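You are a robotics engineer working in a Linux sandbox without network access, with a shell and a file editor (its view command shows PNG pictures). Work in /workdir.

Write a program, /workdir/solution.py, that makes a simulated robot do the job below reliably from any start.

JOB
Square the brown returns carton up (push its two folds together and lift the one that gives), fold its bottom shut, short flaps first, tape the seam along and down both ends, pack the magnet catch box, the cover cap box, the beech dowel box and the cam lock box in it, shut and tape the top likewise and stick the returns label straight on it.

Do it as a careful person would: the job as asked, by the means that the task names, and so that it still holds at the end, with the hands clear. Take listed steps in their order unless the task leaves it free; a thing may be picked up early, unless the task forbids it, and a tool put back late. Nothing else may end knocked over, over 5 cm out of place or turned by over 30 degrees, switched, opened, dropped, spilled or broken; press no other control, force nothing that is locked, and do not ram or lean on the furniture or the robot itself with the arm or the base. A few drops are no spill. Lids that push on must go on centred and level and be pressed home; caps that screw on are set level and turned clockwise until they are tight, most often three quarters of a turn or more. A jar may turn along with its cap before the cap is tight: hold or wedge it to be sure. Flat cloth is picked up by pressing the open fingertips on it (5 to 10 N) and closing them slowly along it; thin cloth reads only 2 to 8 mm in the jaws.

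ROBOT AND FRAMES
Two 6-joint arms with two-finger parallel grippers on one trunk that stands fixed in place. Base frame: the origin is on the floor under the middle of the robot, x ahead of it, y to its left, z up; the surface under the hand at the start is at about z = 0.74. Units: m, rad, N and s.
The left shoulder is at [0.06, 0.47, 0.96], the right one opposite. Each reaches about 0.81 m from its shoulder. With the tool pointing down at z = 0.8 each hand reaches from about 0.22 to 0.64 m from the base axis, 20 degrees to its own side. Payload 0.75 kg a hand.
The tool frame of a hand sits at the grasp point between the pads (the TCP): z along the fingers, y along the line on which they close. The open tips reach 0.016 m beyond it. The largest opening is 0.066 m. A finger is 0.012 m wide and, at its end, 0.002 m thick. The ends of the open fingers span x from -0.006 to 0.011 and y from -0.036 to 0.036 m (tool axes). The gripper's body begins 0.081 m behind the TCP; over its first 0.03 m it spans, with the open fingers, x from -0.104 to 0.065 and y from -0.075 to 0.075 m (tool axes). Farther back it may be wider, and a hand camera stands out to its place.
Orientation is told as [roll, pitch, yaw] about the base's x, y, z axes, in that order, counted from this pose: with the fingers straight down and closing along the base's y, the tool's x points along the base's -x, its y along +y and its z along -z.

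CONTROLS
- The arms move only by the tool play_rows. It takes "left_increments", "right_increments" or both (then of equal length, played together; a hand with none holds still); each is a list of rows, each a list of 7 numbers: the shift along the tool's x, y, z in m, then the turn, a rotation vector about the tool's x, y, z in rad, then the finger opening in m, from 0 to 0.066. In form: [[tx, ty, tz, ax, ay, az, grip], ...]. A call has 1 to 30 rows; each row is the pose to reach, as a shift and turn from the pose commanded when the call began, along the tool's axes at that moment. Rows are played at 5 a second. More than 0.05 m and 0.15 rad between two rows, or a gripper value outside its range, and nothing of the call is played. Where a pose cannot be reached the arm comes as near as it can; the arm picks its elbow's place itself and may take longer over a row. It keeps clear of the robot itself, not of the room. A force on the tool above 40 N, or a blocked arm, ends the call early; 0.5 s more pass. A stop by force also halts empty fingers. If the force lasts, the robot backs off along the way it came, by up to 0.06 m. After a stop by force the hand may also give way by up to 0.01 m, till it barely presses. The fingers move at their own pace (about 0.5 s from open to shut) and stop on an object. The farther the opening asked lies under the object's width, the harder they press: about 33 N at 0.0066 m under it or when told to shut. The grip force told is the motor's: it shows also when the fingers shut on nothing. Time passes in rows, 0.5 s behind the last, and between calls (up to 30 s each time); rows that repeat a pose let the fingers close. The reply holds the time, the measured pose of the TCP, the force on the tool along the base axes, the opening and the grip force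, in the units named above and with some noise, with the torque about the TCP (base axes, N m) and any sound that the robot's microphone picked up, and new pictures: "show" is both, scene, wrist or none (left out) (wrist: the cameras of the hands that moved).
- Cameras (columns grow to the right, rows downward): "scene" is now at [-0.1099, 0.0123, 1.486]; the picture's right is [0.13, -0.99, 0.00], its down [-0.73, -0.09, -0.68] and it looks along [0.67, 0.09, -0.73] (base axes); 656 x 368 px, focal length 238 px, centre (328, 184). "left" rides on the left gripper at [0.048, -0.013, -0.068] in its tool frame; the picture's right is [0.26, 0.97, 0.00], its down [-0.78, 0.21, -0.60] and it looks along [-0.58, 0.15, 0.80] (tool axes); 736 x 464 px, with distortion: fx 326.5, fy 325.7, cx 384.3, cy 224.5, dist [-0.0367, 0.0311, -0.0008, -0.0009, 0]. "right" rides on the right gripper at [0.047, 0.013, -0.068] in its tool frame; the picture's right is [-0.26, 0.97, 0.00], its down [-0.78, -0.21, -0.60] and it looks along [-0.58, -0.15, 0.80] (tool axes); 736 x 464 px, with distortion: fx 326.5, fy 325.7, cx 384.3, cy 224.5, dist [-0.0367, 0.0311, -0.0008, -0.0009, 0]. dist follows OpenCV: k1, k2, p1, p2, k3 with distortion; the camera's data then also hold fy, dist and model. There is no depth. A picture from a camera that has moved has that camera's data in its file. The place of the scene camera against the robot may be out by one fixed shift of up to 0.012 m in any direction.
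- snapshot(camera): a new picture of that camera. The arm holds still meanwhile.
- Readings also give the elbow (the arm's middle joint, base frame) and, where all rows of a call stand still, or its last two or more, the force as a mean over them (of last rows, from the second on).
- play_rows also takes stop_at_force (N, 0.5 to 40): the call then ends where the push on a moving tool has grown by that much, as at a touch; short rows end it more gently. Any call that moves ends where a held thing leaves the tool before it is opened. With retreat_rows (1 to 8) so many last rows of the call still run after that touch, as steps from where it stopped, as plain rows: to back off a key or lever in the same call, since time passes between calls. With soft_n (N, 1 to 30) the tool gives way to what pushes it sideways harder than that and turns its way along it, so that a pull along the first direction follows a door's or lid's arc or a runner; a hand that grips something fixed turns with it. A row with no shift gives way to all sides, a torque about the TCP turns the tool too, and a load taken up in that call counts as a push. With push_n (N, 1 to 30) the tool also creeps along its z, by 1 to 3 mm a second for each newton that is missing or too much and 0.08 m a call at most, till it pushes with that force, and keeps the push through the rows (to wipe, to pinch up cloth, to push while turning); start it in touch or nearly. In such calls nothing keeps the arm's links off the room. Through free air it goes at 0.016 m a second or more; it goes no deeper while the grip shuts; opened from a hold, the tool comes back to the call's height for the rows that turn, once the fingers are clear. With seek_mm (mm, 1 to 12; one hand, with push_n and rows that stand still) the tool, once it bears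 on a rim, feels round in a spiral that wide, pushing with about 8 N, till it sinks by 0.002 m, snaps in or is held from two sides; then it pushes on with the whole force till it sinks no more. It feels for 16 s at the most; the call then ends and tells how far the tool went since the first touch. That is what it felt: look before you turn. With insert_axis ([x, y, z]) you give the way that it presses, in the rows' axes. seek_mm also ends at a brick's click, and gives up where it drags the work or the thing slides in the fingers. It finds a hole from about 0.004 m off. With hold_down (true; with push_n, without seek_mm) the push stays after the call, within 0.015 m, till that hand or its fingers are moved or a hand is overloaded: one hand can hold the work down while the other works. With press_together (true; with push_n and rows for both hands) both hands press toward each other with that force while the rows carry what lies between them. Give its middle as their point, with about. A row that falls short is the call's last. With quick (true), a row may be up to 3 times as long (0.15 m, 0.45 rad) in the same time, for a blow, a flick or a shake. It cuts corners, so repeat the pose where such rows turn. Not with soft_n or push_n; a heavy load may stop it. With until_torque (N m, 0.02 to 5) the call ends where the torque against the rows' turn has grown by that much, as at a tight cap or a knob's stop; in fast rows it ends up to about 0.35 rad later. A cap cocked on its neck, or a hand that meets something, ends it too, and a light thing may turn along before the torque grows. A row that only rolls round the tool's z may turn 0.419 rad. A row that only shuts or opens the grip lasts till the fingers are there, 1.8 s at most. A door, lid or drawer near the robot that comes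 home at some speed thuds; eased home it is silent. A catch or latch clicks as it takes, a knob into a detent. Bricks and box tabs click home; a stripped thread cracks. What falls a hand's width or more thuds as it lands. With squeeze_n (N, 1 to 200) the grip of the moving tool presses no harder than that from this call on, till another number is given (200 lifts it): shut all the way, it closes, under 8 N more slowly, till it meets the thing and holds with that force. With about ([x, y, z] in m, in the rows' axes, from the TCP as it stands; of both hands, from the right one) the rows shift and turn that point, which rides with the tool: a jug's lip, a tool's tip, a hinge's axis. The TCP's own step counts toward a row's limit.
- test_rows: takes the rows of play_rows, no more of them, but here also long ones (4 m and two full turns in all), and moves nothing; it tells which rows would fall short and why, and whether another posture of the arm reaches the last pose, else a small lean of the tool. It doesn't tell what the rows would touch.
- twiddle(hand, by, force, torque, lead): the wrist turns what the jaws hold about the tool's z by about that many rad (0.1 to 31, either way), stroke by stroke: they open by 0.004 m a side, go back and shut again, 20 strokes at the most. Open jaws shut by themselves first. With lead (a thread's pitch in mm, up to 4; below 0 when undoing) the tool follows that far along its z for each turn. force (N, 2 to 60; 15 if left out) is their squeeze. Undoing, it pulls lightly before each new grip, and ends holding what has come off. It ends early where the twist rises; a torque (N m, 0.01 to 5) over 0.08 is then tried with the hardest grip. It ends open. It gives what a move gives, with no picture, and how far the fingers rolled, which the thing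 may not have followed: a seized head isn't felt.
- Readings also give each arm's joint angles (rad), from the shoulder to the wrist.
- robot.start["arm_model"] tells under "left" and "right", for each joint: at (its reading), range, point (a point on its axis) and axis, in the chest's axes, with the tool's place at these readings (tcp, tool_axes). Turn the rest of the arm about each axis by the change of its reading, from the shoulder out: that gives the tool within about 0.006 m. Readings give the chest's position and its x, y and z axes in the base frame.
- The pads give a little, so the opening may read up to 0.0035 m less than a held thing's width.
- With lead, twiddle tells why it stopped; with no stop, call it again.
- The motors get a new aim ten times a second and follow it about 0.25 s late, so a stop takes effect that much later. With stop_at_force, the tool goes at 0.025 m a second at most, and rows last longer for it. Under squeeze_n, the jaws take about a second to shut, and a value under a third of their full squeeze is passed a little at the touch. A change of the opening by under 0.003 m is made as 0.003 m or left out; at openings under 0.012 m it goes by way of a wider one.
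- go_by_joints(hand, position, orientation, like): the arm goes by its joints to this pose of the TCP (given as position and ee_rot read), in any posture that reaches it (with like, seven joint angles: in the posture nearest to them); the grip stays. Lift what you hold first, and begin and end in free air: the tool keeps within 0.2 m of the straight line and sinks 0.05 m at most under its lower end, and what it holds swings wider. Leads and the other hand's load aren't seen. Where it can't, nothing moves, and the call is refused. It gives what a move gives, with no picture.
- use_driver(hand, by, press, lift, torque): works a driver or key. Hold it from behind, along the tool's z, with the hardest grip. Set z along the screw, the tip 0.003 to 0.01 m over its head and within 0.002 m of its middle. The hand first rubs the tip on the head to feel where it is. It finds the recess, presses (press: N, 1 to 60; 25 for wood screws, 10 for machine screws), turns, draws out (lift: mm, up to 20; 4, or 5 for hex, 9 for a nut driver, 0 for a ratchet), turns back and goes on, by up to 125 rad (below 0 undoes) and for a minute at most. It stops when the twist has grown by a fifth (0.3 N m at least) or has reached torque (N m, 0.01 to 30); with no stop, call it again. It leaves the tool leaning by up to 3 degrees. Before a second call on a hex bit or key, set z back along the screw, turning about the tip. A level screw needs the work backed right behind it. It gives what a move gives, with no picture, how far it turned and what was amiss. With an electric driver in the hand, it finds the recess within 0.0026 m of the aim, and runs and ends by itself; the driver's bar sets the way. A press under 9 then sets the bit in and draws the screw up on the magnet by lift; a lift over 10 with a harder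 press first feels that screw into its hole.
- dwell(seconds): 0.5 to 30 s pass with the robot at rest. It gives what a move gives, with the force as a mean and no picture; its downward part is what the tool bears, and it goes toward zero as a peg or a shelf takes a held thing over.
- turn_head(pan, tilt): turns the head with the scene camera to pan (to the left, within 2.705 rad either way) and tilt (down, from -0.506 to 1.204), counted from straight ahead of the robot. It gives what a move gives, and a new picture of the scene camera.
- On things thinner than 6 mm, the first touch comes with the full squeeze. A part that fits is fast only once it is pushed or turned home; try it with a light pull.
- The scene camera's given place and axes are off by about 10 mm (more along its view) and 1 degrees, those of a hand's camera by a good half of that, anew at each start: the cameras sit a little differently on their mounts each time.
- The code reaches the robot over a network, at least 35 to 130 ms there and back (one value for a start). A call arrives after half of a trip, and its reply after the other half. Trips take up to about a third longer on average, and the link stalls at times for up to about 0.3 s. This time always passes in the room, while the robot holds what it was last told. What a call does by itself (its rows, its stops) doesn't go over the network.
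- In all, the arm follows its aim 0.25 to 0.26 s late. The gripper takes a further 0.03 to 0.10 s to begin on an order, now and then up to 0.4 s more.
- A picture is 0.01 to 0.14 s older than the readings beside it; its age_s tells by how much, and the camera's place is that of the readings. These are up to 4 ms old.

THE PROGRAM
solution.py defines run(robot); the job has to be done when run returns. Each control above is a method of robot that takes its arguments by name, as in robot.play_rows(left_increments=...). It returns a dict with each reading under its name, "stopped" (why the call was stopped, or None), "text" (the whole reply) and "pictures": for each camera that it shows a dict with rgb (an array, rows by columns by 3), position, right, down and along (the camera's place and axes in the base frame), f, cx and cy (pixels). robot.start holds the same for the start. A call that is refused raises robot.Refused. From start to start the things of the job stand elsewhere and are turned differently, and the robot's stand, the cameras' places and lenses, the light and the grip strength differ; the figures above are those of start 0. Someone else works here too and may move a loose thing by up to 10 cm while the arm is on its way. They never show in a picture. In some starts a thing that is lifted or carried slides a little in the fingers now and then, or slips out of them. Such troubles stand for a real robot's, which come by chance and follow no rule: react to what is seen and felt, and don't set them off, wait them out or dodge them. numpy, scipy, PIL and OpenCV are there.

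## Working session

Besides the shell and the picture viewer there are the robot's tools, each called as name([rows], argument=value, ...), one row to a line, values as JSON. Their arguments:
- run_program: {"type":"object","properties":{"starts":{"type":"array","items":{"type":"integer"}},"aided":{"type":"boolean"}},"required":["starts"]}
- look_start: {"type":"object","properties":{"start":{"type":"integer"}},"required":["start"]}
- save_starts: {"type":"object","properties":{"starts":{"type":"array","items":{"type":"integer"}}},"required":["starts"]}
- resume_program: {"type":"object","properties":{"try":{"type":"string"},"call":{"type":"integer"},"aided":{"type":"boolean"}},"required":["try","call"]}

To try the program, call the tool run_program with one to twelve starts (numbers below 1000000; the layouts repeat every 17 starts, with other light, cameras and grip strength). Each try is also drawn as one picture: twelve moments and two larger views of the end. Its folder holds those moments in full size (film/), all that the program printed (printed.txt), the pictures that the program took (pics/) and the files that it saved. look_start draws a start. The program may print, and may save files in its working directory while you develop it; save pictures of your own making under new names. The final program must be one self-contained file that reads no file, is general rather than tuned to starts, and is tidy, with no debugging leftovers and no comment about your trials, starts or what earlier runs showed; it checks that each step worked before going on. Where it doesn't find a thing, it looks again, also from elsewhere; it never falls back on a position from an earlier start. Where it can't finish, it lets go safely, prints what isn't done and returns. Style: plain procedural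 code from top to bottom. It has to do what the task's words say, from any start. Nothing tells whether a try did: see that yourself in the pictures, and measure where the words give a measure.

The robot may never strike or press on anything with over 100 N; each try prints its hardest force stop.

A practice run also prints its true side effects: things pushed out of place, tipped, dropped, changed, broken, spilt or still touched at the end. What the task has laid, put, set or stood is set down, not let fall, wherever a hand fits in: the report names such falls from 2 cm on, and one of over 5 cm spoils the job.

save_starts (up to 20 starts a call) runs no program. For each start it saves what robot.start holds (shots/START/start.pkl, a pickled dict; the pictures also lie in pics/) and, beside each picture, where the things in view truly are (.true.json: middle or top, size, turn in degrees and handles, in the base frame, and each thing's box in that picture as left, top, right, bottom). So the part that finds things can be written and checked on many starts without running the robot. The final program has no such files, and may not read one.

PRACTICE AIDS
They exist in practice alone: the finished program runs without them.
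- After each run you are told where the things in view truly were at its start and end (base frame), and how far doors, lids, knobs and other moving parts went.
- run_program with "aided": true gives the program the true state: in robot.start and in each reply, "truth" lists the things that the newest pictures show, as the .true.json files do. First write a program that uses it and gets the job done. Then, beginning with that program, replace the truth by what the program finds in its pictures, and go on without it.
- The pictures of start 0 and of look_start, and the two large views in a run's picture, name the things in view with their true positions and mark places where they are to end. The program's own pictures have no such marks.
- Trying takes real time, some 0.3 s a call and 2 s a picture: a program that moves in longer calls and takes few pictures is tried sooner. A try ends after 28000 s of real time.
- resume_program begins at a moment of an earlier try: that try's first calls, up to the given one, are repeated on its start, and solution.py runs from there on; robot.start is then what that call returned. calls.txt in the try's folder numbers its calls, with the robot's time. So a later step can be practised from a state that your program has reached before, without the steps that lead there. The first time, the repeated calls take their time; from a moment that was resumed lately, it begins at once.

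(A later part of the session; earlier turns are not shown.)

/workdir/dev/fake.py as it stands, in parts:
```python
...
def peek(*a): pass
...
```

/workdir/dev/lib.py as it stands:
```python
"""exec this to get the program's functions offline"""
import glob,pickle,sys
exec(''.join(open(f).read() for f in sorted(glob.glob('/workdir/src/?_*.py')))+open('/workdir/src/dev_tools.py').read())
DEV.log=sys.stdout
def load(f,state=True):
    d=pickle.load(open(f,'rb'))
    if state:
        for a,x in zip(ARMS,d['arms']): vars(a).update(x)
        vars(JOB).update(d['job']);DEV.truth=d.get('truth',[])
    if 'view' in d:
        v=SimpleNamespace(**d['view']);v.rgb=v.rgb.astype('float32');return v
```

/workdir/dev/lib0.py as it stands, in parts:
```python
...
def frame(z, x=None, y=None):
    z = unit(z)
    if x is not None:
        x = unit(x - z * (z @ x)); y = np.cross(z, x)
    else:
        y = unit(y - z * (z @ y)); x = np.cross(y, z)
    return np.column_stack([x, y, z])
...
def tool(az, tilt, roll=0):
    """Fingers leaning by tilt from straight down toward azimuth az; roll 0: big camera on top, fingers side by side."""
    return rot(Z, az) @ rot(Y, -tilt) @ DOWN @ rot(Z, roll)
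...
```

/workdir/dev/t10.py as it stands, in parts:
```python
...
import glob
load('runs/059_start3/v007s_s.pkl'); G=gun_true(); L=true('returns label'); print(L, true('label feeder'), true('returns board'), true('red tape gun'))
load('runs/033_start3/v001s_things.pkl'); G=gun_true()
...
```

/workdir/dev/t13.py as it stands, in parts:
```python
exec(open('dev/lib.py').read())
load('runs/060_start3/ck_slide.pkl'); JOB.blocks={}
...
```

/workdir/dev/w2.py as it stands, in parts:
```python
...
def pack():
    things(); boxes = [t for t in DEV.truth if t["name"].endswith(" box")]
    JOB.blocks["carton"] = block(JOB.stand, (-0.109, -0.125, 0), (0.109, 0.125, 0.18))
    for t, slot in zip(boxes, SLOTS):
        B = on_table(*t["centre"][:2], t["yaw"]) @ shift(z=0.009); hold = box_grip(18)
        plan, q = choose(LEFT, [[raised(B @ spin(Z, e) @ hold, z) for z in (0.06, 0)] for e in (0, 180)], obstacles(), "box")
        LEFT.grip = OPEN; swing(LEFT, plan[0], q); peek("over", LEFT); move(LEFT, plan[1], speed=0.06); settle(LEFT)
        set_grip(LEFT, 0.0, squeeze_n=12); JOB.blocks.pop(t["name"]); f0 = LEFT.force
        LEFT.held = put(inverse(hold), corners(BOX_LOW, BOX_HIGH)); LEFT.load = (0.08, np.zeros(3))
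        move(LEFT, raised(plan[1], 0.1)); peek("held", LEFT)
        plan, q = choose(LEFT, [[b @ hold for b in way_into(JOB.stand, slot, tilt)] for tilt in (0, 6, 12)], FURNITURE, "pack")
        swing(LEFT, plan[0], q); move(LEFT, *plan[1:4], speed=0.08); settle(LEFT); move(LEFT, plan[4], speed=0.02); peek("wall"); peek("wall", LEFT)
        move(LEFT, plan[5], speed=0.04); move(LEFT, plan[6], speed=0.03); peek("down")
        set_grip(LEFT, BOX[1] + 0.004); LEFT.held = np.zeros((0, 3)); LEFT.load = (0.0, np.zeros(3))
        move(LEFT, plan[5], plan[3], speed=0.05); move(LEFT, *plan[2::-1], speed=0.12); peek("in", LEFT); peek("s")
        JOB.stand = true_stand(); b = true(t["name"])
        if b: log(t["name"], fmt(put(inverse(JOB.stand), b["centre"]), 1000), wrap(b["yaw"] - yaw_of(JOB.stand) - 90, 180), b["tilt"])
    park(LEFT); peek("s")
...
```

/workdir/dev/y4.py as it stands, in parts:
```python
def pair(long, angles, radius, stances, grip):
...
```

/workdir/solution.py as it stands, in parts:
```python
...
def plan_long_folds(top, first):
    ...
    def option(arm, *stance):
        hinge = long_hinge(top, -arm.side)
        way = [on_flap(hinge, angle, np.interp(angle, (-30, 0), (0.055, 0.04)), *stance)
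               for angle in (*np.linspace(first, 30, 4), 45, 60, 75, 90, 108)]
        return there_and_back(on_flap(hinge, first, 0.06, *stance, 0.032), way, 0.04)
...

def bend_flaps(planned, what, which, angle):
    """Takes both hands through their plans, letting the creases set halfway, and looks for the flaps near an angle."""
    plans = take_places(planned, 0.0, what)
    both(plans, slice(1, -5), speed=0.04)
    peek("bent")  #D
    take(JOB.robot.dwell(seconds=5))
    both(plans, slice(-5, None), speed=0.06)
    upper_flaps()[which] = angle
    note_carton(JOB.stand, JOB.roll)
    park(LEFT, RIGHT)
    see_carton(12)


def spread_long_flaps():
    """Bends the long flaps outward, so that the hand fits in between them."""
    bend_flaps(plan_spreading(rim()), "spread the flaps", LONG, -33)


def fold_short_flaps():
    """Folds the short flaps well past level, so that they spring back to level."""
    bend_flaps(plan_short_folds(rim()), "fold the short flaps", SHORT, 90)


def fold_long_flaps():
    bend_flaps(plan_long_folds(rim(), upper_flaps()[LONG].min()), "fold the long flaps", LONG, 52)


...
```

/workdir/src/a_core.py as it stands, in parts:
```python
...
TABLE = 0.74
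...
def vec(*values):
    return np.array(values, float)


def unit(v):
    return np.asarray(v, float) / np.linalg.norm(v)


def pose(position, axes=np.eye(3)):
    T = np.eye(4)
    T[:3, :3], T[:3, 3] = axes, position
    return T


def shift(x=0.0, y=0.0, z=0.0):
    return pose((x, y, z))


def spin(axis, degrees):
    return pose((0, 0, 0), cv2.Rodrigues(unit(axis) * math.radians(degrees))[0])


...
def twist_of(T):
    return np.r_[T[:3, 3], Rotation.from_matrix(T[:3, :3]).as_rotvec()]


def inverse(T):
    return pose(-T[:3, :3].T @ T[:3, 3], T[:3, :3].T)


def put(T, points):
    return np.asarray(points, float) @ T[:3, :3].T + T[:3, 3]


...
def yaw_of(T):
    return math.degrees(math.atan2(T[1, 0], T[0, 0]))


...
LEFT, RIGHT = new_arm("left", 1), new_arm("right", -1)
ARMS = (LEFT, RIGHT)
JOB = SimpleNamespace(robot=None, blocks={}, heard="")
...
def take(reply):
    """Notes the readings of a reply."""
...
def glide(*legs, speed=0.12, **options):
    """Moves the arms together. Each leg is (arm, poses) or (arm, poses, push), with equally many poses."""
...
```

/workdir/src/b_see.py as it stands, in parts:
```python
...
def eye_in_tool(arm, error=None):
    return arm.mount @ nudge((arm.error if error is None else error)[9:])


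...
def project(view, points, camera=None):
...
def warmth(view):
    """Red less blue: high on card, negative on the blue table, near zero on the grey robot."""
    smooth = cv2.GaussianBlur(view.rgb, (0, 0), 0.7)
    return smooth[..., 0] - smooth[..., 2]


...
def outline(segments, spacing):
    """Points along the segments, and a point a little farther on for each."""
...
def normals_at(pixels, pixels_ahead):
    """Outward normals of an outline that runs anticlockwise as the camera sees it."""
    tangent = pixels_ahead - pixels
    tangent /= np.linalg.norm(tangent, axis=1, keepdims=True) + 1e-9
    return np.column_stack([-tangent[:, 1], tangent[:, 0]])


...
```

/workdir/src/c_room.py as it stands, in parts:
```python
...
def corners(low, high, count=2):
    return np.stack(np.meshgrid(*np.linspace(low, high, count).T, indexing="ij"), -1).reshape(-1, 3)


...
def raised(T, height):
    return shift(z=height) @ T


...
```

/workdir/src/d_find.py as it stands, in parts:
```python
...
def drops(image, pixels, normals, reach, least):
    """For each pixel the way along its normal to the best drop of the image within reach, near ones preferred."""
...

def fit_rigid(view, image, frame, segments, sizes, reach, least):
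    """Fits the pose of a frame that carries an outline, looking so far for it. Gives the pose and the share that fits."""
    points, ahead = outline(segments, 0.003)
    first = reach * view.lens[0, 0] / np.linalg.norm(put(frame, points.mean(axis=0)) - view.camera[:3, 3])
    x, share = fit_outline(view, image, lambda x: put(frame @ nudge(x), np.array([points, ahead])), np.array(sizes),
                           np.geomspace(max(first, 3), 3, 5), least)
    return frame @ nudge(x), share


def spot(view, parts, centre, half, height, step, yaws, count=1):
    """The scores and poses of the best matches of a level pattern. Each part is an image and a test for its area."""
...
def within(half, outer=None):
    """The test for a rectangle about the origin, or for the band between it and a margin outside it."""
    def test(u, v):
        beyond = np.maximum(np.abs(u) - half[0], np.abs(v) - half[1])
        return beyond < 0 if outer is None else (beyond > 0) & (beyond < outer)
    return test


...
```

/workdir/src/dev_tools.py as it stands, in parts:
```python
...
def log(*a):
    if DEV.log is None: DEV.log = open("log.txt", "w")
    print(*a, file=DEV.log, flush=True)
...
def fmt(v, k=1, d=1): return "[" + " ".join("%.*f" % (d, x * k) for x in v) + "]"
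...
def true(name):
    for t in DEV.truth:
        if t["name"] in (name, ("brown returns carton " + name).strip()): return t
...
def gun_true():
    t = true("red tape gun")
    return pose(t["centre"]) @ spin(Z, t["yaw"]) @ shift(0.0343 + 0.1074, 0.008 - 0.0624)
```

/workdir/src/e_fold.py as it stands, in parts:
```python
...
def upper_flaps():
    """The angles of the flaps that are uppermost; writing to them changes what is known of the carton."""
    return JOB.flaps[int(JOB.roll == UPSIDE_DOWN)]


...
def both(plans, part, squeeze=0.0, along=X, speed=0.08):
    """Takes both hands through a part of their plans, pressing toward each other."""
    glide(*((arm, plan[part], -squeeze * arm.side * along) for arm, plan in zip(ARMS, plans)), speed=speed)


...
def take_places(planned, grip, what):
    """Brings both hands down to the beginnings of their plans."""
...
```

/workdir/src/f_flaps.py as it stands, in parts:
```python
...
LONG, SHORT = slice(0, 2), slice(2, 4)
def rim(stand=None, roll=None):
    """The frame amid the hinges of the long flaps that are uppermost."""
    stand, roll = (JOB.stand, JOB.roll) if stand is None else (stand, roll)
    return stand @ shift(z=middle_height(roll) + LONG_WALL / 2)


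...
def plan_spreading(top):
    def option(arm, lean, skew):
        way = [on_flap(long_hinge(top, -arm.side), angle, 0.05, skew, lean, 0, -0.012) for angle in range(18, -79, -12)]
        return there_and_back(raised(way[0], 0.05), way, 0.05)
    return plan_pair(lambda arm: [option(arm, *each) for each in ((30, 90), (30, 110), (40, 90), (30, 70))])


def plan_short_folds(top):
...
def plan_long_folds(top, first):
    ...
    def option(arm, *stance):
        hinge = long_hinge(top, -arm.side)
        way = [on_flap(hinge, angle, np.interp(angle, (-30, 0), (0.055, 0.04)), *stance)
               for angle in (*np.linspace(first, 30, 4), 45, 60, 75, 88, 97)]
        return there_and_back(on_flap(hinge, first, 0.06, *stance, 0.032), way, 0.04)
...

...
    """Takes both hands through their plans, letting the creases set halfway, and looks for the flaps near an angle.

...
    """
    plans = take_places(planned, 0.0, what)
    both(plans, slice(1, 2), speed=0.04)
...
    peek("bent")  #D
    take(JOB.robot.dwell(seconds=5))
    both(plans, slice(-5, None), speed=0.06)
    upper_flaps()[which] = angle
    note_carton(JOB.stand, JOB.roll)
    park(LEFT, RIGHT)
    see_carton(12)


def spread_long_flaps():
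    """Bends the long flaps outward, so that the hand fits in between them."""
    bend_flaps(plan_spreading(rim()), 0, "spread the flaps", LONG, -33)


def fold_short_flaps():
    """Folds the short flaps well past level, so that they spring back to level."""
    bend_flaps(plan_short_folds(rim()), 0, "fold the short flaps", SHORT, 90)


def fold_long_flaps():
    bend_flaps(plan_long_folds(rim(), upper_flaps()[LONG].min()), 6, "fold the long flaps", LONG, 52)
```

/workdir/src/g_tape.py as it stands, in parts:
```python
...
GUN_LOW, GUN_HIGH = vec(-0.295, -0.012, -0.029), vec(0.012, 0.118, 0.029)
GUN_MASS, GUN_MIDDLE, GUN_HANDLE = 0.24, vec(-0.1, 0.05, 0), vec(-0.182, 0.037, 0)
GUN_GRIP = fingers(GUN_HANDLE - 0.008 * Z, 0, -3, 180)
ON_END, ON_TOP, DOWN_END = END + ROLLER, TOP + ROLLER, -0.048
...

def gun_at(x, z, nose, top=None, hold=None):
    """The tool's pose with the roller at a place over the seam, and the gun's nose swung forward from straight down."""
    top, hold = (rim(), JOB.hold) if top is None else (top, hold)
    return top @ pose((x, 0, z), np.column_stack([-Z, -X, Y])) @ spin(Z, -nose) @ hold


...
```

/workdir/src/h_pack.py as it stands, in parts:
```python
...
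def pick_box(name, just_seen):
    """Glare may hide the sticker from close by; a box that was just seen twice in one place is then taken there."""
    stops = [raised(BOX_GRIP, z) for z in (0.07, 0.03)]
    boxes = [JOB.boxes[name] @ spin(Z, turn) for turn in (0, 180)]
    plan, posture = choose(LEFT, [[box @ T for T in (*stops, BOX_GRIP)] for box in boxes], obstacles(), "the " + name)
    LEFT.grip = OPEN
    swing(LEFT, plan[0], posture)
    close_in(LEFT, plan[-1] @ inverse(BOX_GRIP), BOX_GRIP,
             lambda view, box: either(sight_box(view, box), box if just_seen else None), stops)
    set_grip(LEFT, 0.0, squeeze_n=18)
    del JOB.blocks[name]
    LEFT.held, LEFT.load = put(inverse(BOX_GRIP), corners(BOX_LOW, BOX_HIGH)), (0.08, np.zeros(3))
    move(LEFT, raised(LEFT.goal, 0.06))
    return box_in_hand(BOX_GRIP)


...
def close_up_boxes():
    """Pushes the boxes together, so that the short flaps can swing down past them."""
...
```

```bash
cd /workdir; grep "LIFT\|FAIL" runs/066_start3/log.txt; dev/lg 066 slow_long 125 | tail -32
```

```text
LIFT 12 ff 10.2 fz -6.9 [-3.2 -0.0 -1.0 4.9 14.0 -2.0]
LIFT 28 ff 25.5 fz -6.2 [-3.2 -0.2 -0.8 -0.6 9.1 3.6]
LIFT 12 ff 10.3 fz -7.2 [0.6 -0.2 -3.3 -2.0 4.5 5.6]
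LIFT 28 ff 25.5 fz -6.5 [-1.3 -0.2 -1.4 -0.6 7.9 1.0]
LIFT 12 ff 10.1 fz -7.3 [0.0 -0.1 -1.4 -0.7 3.2 5.3]
LIFT 28 ff 25.8 fz -7.2 [-0.1 -0.3 -0.6 -2.8 -2.4 5.2]
LIFT 12 ff 9.9 fz -7.6 [-1.1 0.0 -1.7 5.7 10.4 4.9]
LIFT 28 ff 25.9 fz -7.5 [1.0 -0.3 -0.9 -2.7 4.6 9.4]
LIFT 12 ff 9.5 fz -7.8 [-0.0 0.0 -0.8 5.3 1.6 6.4]
LIFT 28 ff 25.8 fz -7.5 [-1.9 -0.2 -1.5 1.0 10.4 9.6]
LIFT 12 ff 9.6 fz -7.0 [-2.0 -0.2 -1.5 -0.3 6.4 0.9]
LIFT 28 ff 25.7 fz -7.1 [1.4 -0.2 -0.2 -0.5 -6.6 2.5]
LIFT 12 ff 10.1 fz -6.4 [-0.7 -0.1 -0.7 0.8 8.5 2.2]
LIFT 28 ff 25.1 fz -7.1 [-0.9 -0.2 -1.4 2.5 5.5 -0.4]
LIFT 12 ff 9.5 fz -6.1 [2.5 -0.3 -0.0 -6.1 0.0 3.6]
LIFT 28 ff 24.5 fz -6.0 [-1.7 -0.1 -0.5 4.5 9.6 2.9]
  v056s_k1 t=1088 K[0.386 0.001 0.792] x[-0.61 0.79 -0.00] z[0.00 0.00 1.00] phi=88.2 bb=90 bt=-30 fb=90 ft=-32 lb=90 lt=92 r
    791 l p[0.467 0.065 0.890] e[3.7 4.3 2.0] r[0.3 -0.7 0.4] f[15 -6 -1] w0.0 q[0.5 0.7 1.1 0.7 1.2 1.5]
    791 r p[0.309 -0.055 0.886] e[-3.3 -0.9 -2.2] r[-0.3 0.1 -0.2] f[-6 -9 -0] w0.0 q[1.2 0.2 2.0 -0.9 0.4 -1.9]
  v057s_k2 t=1090 K[0.388 0.002 0.795] x[-0.61 0.79 -0.00] z[0.03 0.02 1.00] phi=88.2 bb=90 bt=-17 fb=90 ft=-14 lb=90 lt=92 r
    793 l p[0.455 0.056 0.885] e[6.8 5.7 1.6] r[0.2 -0.5 0.6] f[14 -5 -0] w0.0 q[0.6 0.7 1.2 0.7 1.2 1.5]
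    793 r p[0.325 -0.043 0.884] e[-2.1 -0.5 0.8] r[0.1 0.2 -0.2] f[-5 -8 2] w0.0 q[1.1 0.3 2.0 -0.8 0.4 -1.9]
  v058s_k3 t=1091 K[0.388 0.004 0.792] x[-0.60 0.80 0.00] z[0.00 -0.00 1.00] phi=88.2 bb=90 bt=12 fb=90 ft=-3 lb=90 lt=92 rt=
    795 l p[0.443 0.044 0.882] e[7.1 4.0 2.6] r[0.1 -0.7 0.5] f[13 -6 -0] w0.0 q[0.6 0.7 1.2 0.8 1.1 1.5]
    795 r p[0.337 -0.033 0.880] e[-2.5 -0.4 0.8] r[0.0 0.2 -0.1] f[-7 -9 2] w0.0 q[1.1 0.3 1.9 -0.8 0.4 -2.0]
  v059s_k4 t=1092 K[0.388 0.003 0.792] x[-0.60 0.80 0.00] z[0.00 -0.00 1.00] phi=88.2 bb=90 bt=32 fb=90 ft=18 lb=90 lt=92 rt=
    797 l p[0.438 0.040 0.879] e[8.8 5.1 5.2] r[-0.0 -0.8 0.9] f[16 -6 -0] w0.0 q[0.6 0.7 1.2 0.8 1.1 1.5]
    797 r p[0.343 -0.028 0.875] e[-3.4 -0.0 1.1] r[-0.1 0.3 0.0] f[-8 -10 4] w0.0 q[1.1 0.3 1.9 -0.8 0.4 -2.0]
  v060s_k5 t=1093 K[0.389 0.005 0.792] x[-0.60 0.80 0.00] z[0.00 -0.00 1.00] phi=88.2 bb=90 bt=42 fb=90 ft=28 lb=90 lt=92 rt=
    799 l p[0.431 0.034 0.872] e[7.5 3.5 5.6] r[-0.6 -0.9 0.9] f[7 1 7] w0.0 q[0.6 0.7 1.3 0.8 1.1 1.5]
    799 r p[0.349 -0.023 0.869] e[-3.3 0.1 2.3] r[0.0 0.4 -0.0] f[-10 -11 7] w0.0 q[1.1 0.4 1.9 -0.8 0.4 -2.0]
  v061s_k6 t=1094 K[0.389 0.005 0.792] x[-0.59 0.80 0.00] z[0.00 -0.00 1.00] phi=88.2 bb=90 bt=55 fb=90 ft=44 lb=90 lt=92 rt=
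    801 l p[0.427 0.032 0.866] e[8.0 4.2 9.0] r[-0.8 -1.0 0.9] f[5 3 10] w0.0 q[0.6 0.7 1.3 0.8 1.0 1.5]
    801 r p[0.355 -0.020 0.861] e[-1.8 0.6 4.1] r[0.1 0.1 -0.1] f[-9 -11 8] w0.0 q[1.1 0.4 1.8 -0.8 0.4 -2.0]
  v062s_k7 t=1095 K[0.390 0.005 0.792] x[-0.59 0.81 0.00] z[0.00 -0.00 1.00] phi=88.2 bb=90 bt=70 fb=90 ft=54 lb=90 lt=92 rt=
    803 l p[0.423 0.029 0.857] e[5.8 2.7 10.0] r[-0.8 -1.0 0.6] f[3 4 10] w0.0 q[0.6 0.7 1.3 0.8 1.0 1.5]
    803 r p[0.357 -0.016 0.854] e[-1.0 2.7 7.0] r[0.5 -0.2 0.1] f[-7 -8 7] w0.0 q[1.1 0.4 1.8 -0.9 0.3 -1.9]
  v063s_k8 t=1096 K[0.390 0.006 0.792] x[-0.59 0.81 0.00] z[0.00 -0.00 1.00] phi=88.2 bb=90 bt=83 fb=90 ft=72 lb=90 lt=92 rt=
    805 l p[0.422 0.027 0.847] e[4.0 1.0 12.0] r[-0.7 -0.4 0.6] f[-5 9 12] w0.0 q[0.6 0.7 1.3 0.8 1.0 1.5]
    805 r p[0.359 -0.015 0.848] e[1.2 4.1 13.2] r[1.2 -0.8 -0.1] f[-6 -6 14] w0.0 q[1.1 0.4 1.8 -1.0 0.3 -1.8]
  v064s_k9 t=1097 K[0.390 0.006 0.792] x[-0.59 0.81 0.00] z[0.00 -0.00 1.00] phi=88.2 bb=90 bt=90 fb=90 ft=90 lb=90 lt=92
    807 l p[0.429 0.036 0.913] e[0.3 1.4 -0.8] r[0.3 -0.2 -0.1] f[-2 1 -4] w0.0 q[0.6 0.7 1.2 0.7 1.2 1.6]
    807 r p[0.344 -0.027 0.913] e[-3.3 0.8 -1.1] r[-0.1 0.2 0.6] f[0 1 -5] w0.0 q[1.1 0.3 1.8 -0.6 0.5 -2.2]
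    808 l p[0.269 0.417 1.058] e[-0.4 -2.9 -2.4] r[0.1 0.4 -0.0] f[4 -2 4] w0.0 q[0.2 -0.7 2.2 0.1 1.3 -0.1]
    810 r p[0.270 -0.420 1.058] e[0.2 0.1 -1.9] r[-0.4 0.4 0.4] f[5 1 3] w0.0 q[0.2 -0.7 2.2 0.1 1.3 -0.2]
  v065s_slow_long t=1111 K[0.390 0.005 0.792] x[-0.60 0.80 -0.00] z[0.00 0.00 1.00] phi=88.2 lt=92
    carton (0.391 0.008 126.5) skew -2.3 flaps [44 44 90 90] share 0.95 ERR [0.8 2.8] -0.2 skew -1.8
== end call 812 t=1111 real 423
```

```bash
cd /workdir; python3 - <<'E'
s=open('src/f_flaps.py').read()
s=s.replace('''def bend_flaps(planned, what, which, angle):
    """Takes both hands through their plans, letting the creases set halfway, and looks for the flaps near an angle."""
    plans = take_places(planned, 0.0, what)
    both(plans, slice(1, -5), speed=0.04)
    peek("bent")  #D
    take(JOB.robot.dwell(seconds=5))
    both(plans, slice(-5, None), speed=0.06)
''','''def bend_flaps(planned, force, what, which, angle):
    """Takes both hands through their plans, letting the creases set halfway, and looks for the flaps near an angle.

    The hands go step by step, since the carton slides away from one that gets ahead.
    """
    plans = take_places(planned, 0.0, what)
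    both(plans, slice(1, 2), speed=0.04)
    for k in range(2, len(plans[0]) - 5):
        glide(*((arm, [plan[k]], force * unit((plan[k] - plan[k - 1])[:3, 3])) for arm, plan in zip(ARMS, plans)), speed=0.04)
    peek("bent")  #D
    take(JOB.robot.dwell(seconds=5))
    both(plans, slice(-5, None), speed=0.06)
''')
s=s.replace('bend_flaps(plan_spreading(rim()), "spread','bend_flaps(plan_spreading(rim()), 0, "spread').replace('bend_flaps(plan_short_folds(rim()), "fold','bend_flaps(plan_short_folds(rim()), 0, "fold').replace('upper_flaps()[LONG].min()), "fold the long','upper_flaps()[LONG].min()), 6, "fold the long').replace("75, 90, 108)]","75, 88, 97)]")
open('src/f_flaps.py','w').write(s)
s=open('src/h_pack.py').read()
s=s.replace("squeeze_n=12","squeeze_n=18")
open('src/h_pack.py','w').write(s)
E
python3 dev/mont.py runs/060_start3/v002r* runs/060_start3/v003r* runs/060_start3/v004r* runs/060_start3/v005r* -c 2 -s 0.85
```

```text
(no output)
```

View /workdir/dev/v.png

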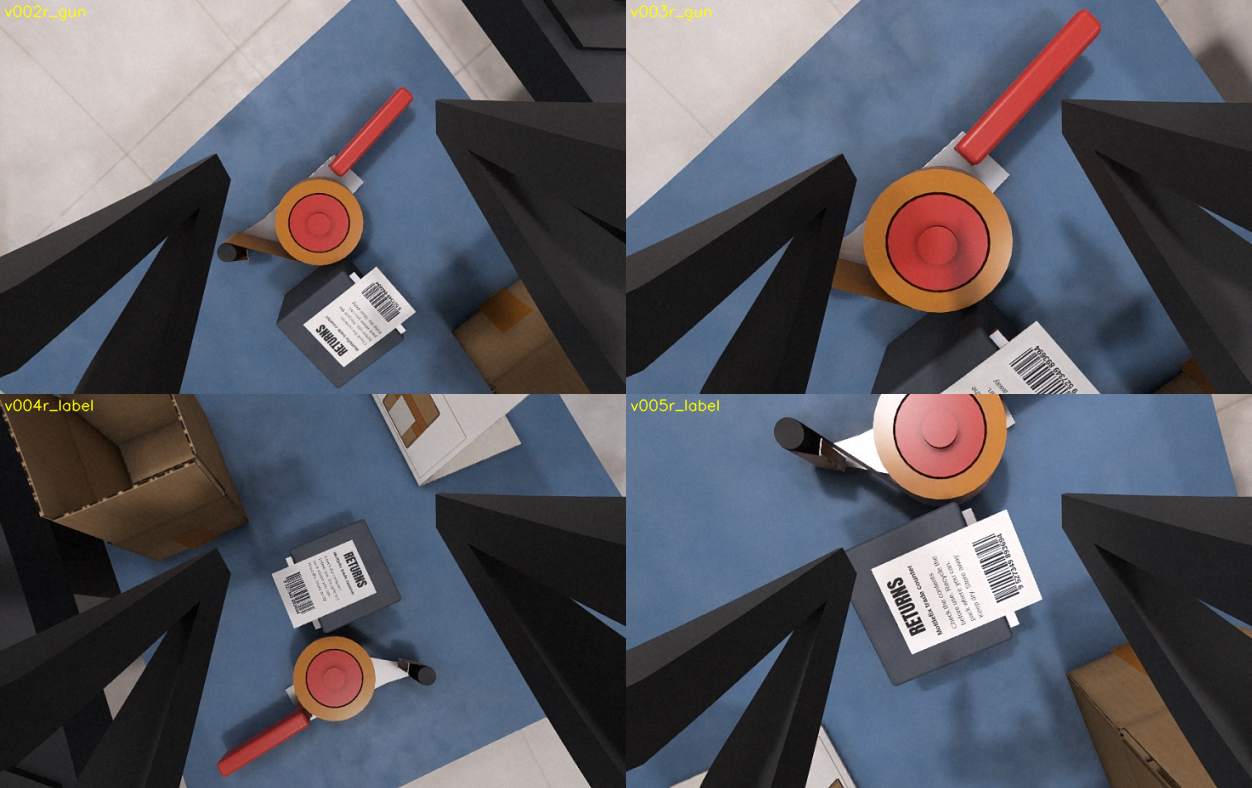

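```bash
cd /workdir; ls runs/049_start3/*.pkl | head -20; python3 dev/mont.py runs/049_start3/v001r* runs/049_start3/v002r* runs/049_start3/v005r* runs/049_start3/v004s* -c 2 -s 0.85
```

```text
runs/049_start3/ck_end.pkl
runs/049_start3/ck_take_gun.pkl
runs/049_start3/ck_wall_a.pkl
runs/049_start3/rows.pkl
runs/049_start3/v001r_low.pkl
runs/049_start3/v002r_up.pkl
runs/049_start3/v003s_up.pkl
runs/049_start3/v004s_near.pkl
runs/049_start3/v005r_near.pkl
runs/049_start3/v006s_stuck.pkl
```

View /workdir/dev/v.png

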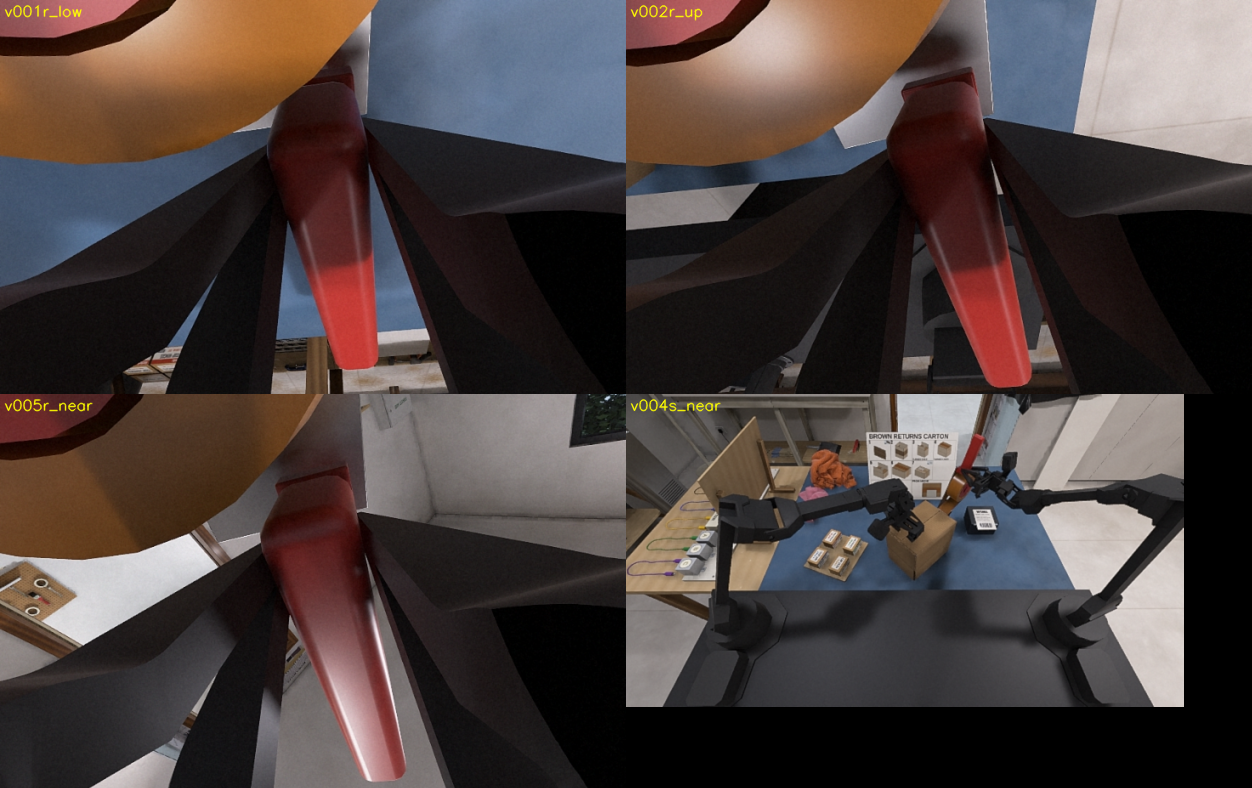

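```bash
cd /workdir; python3 - <<'E'
s=open('src/d_find.py').read()
s=s.replace('''def fit_rigid(''','''def silhouette(view, frame, body):
    """The outline, as the camera sees it, of a convex body whose corners are given in a frame."""
    ring = body[cv2.convexHull(project(view, put(frame, body)).astype(np.float32), clockwise=True, returnPoints=False)[:, 0]]
    return [pair for pair in zip(ring, np.roll(ring, -1, axis=0)) if np.linalg.norm(pair[1] - pair[0]) > 0.001]


def fit_rigid(''')
open('src/d_find.py','w').write(s)
E
cat > dev/t15.py <<'E'
exec(open('dev/lib.py').read())
from PIL import Image
def circle(r,n=24): return r*np.array([spin(Z,360*k/n)[:3,0] for k in range(n)])
def bodies(p):
    r,top,rho,tail,head,hw,hh,hv=p
    roll=np.concatenate([circle(r)+(-0.1074,0.0624,w) for w in (-top,top)])
    ball=np.array([unit(c) for c in corners((-1,-1,-1),(1,1,1),4)])
    low,high=vec(tail,hv-hw,-hh),vec(head,hv+hw,hh)
    return roll,np.concatenate([c+rho*ball for c in corners(low+rho,high-rho)])
P=vec(0.055,0.024,0.005,-0.295,-0.169,0.0105,0.016,0.037)
ims=[]
for f in ['060_start3/v002r_gun','060_start3/v003r_gun','060_start3/v004r_label','049_start3/v001r_low']:
    v=load('runs/%s.pkl'%f); 
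    G=gun_true() if true('red tape gun') else JOB.gun
    print(f,G[:3,3].round(4),yaw_of(G))
    im=cv2.resize(v.rgb.astype('uint8'),None,fx=2,fy=2)
    for b in bodies(P):
        for p in project(v,put(G,outline(silhouette(v,G,b),0.003)[0])): cv2.circle(im,tuple(int(2*x+0.5) for x in p),1,(0,255,0),-1)
    c=project(v,put(G,(-0.17,0.05,0)))*2
    x0,y0=int(np.clip(c[0]-350,0,1472-700)),int(np.clip(c[1]-300,0,928-600))
    ims.append(cv2.resize(im[y0:y0+600,x0:x0+700],(560,480),interpolation=cv2.INTER_AREA) if 'low' not in f else cv2.resize(im[:,:1083],(560,480),interpolation=cv2.INTER_AREA))
Image.fromarray(np.vstack([np.hstack(ims[:2]),np.hstack(ims[2:])])).save('dev/v.png')
E
python3 dev/t15.py
```

```text
060_start3/v002r_gun [ 0.5903 -0.5037  0.769 ] 7.0
060_start3/v003r_gun [ 0.5903 -0.5037  0.769 ] 7.0
060_start3/v004r_label [ 0.5903 -0.5037  0.769 ] 7.0
049_start3/v001r_low [ 0.5816 -0.5219  0.769 ] 1.0
```

View /workdir/dev/v.png

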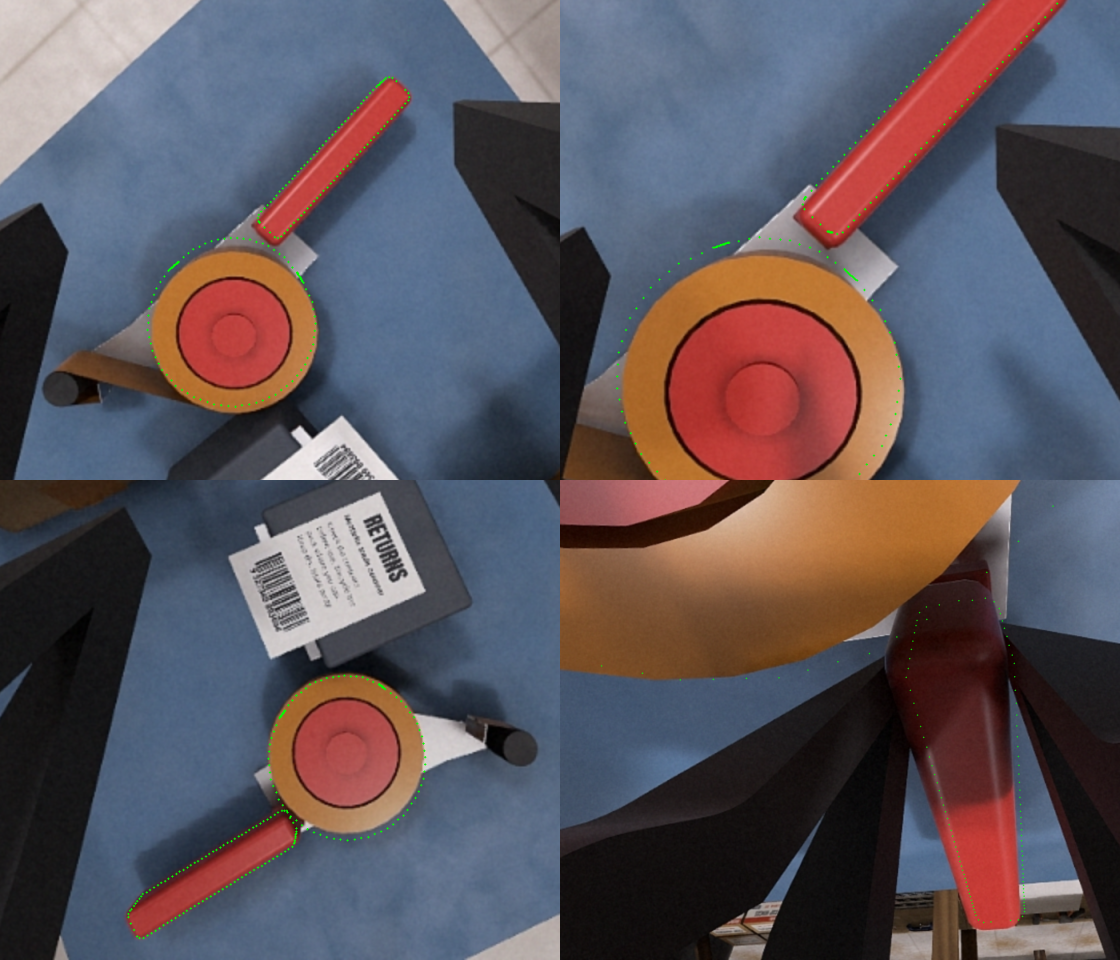

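```bash
cd /workdir; cat > dev/t16.py <<'E'
exec(open('dev/t15.py').read().split("ims=[]")[0])
from scipy.optimize import least_squares
V=[]
for f in ['060_start3/v002r_gun','060_start3/v003r_gun','060_start3/v004r_label','060_start3/v005r_label','049_start3/v001r_low']:
    v=load('runs/%s.pkl'%f); v.G=gun_true() if true('red tape gun') else JOB.gun; v.w=warmth(v); V.append(v)
x=np.zeros(8+3*len(V))
def G(k,x): return V[k].G@shift(*x[8+3*k:10+3*k])@spin(Z,1000*x[10+3*k]/4)
for reach in (12,10,6,4,3):
    obs=[]
    for k,v in enumerate(V):
        for j,b in enumerate(bodies(P+x[:8])):
            pts,ah=outline(silhouette(v,G(k,x),b),0.003); px=project(v,put(G(k,x),pts)); n=normals_at(px,project(v,put(G(k,x),ah)))
            w=drops(v.w,px,n,reach*(2 if k==4 else 1),20); ok=np.isfinite(w); obs.append((k,j,(px+n*w[:,None])[ok]))
    def res(x):
        out=[x[:8]/0.003,x[8:]/0.004]; B=bodies(P+x[:8])
        for k,j,p in obs:
            h=cv2.convexHull(project(V[k],put(G(k,x),B[j])).astype('float32'))
            out.append(np.array([cv2.pointPolygonTest(h,(float(a),float(b)),True) for a,b in p])/(2 if k==4 else 1))
        return np.concatenate(out)
    x=least_squares(res,x,loss='cauchy',f_scale=reach/6,diff_step=None,x_scale=0.001,jac=lambda x:np.column_stack([(res(x+e)-res(x-e))/2e-4 for e in 1e-4*np.eye(len(x))])).x
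    print((P+x[:8]).round(4),(1000*x[8:]).round(1),np.median(abs(res(x))).round(2),[len(o[2]) for o in obs])
E
python3 dev/t16.py
```

```text
[ 0.0545  0.0247  0.0068 -0.299  -0.1661  0.0114  0.0181  0.0345] [ 3.7  5.4  1.6  3.3  5.7  1.7  1.6  4.1  0.4  0.3  1.1 -1.3  0.8  4.3
 -0.7] 0.3 [128, 124, 128, 127, 128, 123, 94, 0, 15, 95]
[ 0.0541  0.0266  0.0076 -0.2984 -0.1654  0.0114  0.019   0.0352] [  3.    5.2   2.    2.6   5.2   1.9   2.    5.    1.6  -2.8  -3.7 -13.5
   1.5   3.3  -0.9] 0.26 [128, 125, 128, 131, 128, 125, 94, 2, 19, 95]
[ 0.054   0.027   0.0082 -0.2985 -0.1651  0.0115  0.0193  0.0353] [ 2.8  5.   1.9  2.4  5.1  1.9  2.1  5.2  1.9  0.2  1.1 -4.3  1.6  3.2
 -1. ] 0.24 [130, 126, 130, 128, 130, 118, 83, 0, 19, 84]
[ 0.054   0.0273  0.0073 -0.298  -0.1651  0.0114  0.019   0.0354] [  2.6   4.9   1.9   2.3   5.    1.9   2.2   5.4   2.1  -1.6  -1.7 -10.8
   1.7   3.1  -1. ] 0.23 [128, 124, 124, 127, 130, 108, 77, 2, 19, 84]
[ 0.054   0.0274  0.0083 -0.2983 -0.1649  0.0115  0.0194  0.0354] [ 2.6  4.8  1.9  2.2  5.   1.9  2.2  5.5  2.2  0.   0.8 -5.5  1.7  3.1
 -1. ] 0.22 [120, 126, 122, 128, 132, 108, 79, 0, 19, 84]
```

```bash
cd /workdir; python3 - <<'E'
s=open('src/d_find.py').read()
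s=s.replace('''def silhouette(view''','''def cylinder(middle, radius, half):
    return np.array([middle + put(spin(Z, turn), (radius, 0, z)) for turn in range(0, 360, 15) for z in (-half, half)])


def rounded_box(low, high, radius):
    ball = [radius * unit(way) for way in corners((-1, -1, -1), (1, 1, 1), 4)]
    return np.concatenate([corner + ball for corner in corners(np.add(low, radius), np.subtract(high, radius))])


def silhouette(view''')
open('src/d_find.py','w').write(s)
s=open('src/g_tape.py').read()
s=s.replace("vec(-0.182, 0.037, 0)\n","vec(-0.182, 0.0354, 0)\nGUN_ROLL = vec(-0.1074, 0.0624, 0)\nGUN_BODIES = cylinder(GUN_ROLL, 0.054, 0.027), rounded_box((-0.298, 0.024, -0.019), (-0.165, 0.0468, 0.019), 0.008)\n")
s=s.replace('''def gun_at(''','''def spot_gun(view, centre, half):
    """The gun's pose to a centimetre, by its red hub and handle and its orange roll, or None."""
    red, green, blue = np.moveaxis(np.log(cv2.GaussianBlur(view.rgb, (0, 0), 0.7) + 12), -1, 0)
    scarlet, orange = (red - green > 0.4) & (green - blue < 0.25), (red - blue > 0.6) & (green - blue > 0.25)
    parts = [(scarlet, lambda u, v: np.hypot(u, v) < 0.028), (orange, lambda u, v: abs(np.hypot(u, v) - 0.046) < 0.006),
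             (scarlet, lambda u, v: within((0.055, 0.009))(u + 0.125, v + 0.027))]
    score, roll = spot(view, parts, centre, half, TABLE + 0.052, 0.004, range(-180, 180, 4))[0]
    log("    gun spot %.2f" % score)  #D
    return raised(roll, -0.023) @ pose(-GUN_ROLL) if score > 0.55 else None


def sight_gun(view, gun, sizes=(0.01, 0.01, 0.002, 0.003, 0.003, 0.08), reach=0.01, least=0.55):
    """Fits the outlines of the gun's roll and handle. Gives the gun's pose, or None."""
    image, handle = warmth(view), gun @ pose(GUN_HANDLE)
    for search in (reach, reach / 3):
        segments = [each for body in GUN_BODIES for each in silhouette(view, handle, body - GUN_HANDLE)]
        handle, share = fit_rigid(view, image, handle, segments, sizes, search, 15)
    log("    gun", fmt(twist_of(inverse(gun @ pose(GUN_HANDLE)) @ handle), 1000), "%.2f" % share)  #D
    return handle @ pose(-GUN_HANDLE) if share > least else None


def gun_at(''',1)
open('src/g_tape.py','w').write(s)
E
cat > dev/t15.py <<'E'
exec(open('dev/lib.py').read())
from PIL import Image
import time
ims=[]
def draw(v,G,whole):
    im=cv2.resize(v.rgb.astype('uint8'),None,fx=2,fy=2)
    for b in (*GUN_BODIES,cylinder(0*Z,0.012,0.027)):
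        for p in project(v,put(G,outline(silhouette(v,G,b),0.003)[0])): cv2.circle(im,tuple(int(2*x+0.5) for x in p),1,(0,255,0),-1)
    c=project(v,put(G,(-0.06,0.03,0)))*2
    x0,y0=int(np.clip(c[0]-200,0,1472-400)),int(np.clip(c[1]-170,0,928-340))
    ims.append(im[y0:y0+340,x0:x0+400] if not whole else cv2.resize(im[:,:1090],(400,340),interpolation=cv2.INTER_AREA))
for f in ['060_start3/v002r_gun','060_start3/v003r_gun','060_start3/v004r_label']:
    v=load('runs/%s.pkl'%f); t=time.time()
    G=spot_gun(v,(0.43,-0.45),0.3); G=sight_gun(v,G); print(f,fmt(twist_of(inverse(gun_true())@G),1000),time.time()-t); draw(v,G,0)
for f in ['049_start3/v001r_low','049_start3/v002r_up','049_start3/v005r_near']:
    v=load('runs/%s.pkl'%f); tool=v.camera@inverse(eye_in_tool(RIGHT))
    G=sight_gun(v,tool@inverse(GUN_GRIP),(0.006,0.0015,0.006,0.02,0.12,0.02),0.008,0.0); draw(v,G,1)
v=load('runs/065_start3/v011s_fold_long_flaps.pkl'); t=time.time(); G=spot_gun(v,(0.42,0),0.75); print(fmt(twist_of(inverse(gun_true())@G),1000),time.time()-t)
Image.fromarray(np.vstack([np.hstack(ims[:3]),np.hstack(ims[3:])])).save('dev/v.png')
E
python3 dev/t15.py
```

```text
    gun spot 1.00
    gun [-0.7 0.0 0.2 1.6 -2.2 -9.2] 0.92
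060_start3/v002r_gun [2.6 4.8 0.5 1.7 -2.2 8.3] 0.5500671863555908
    gun spot 0.98
    gun [-1.0 0.2 0.6 -0.2 1.8 -8.6] 0.91
060_start3/v003r_gun [2.3 5.1 0.2 -0.3 1.8 8.8] 0.5368709564208984
    gun spot 0.92
    gun [-1.7 -3.6 0.2 -4.3 1.0 -8.8] 0.91
060_start3/v004r_label [2.1 5.2 0.2 -4.3 1.0 8.7] 0.5233213901519775
    gun [4.4 -2.0 2.6 -63.0 -19.2 -119.4] 0.61
    gun [5.5 -1.4 2.8 -17.1 52.2 -11.8] 0.58
    gun [4.7 -1.2 1.3 -25.4 66.6 -11.5] 0.55
    gun spot 0.99
[-0.9 -0.9 0.0 0.0 0.0 -52.4] 1.2918524742126465
```

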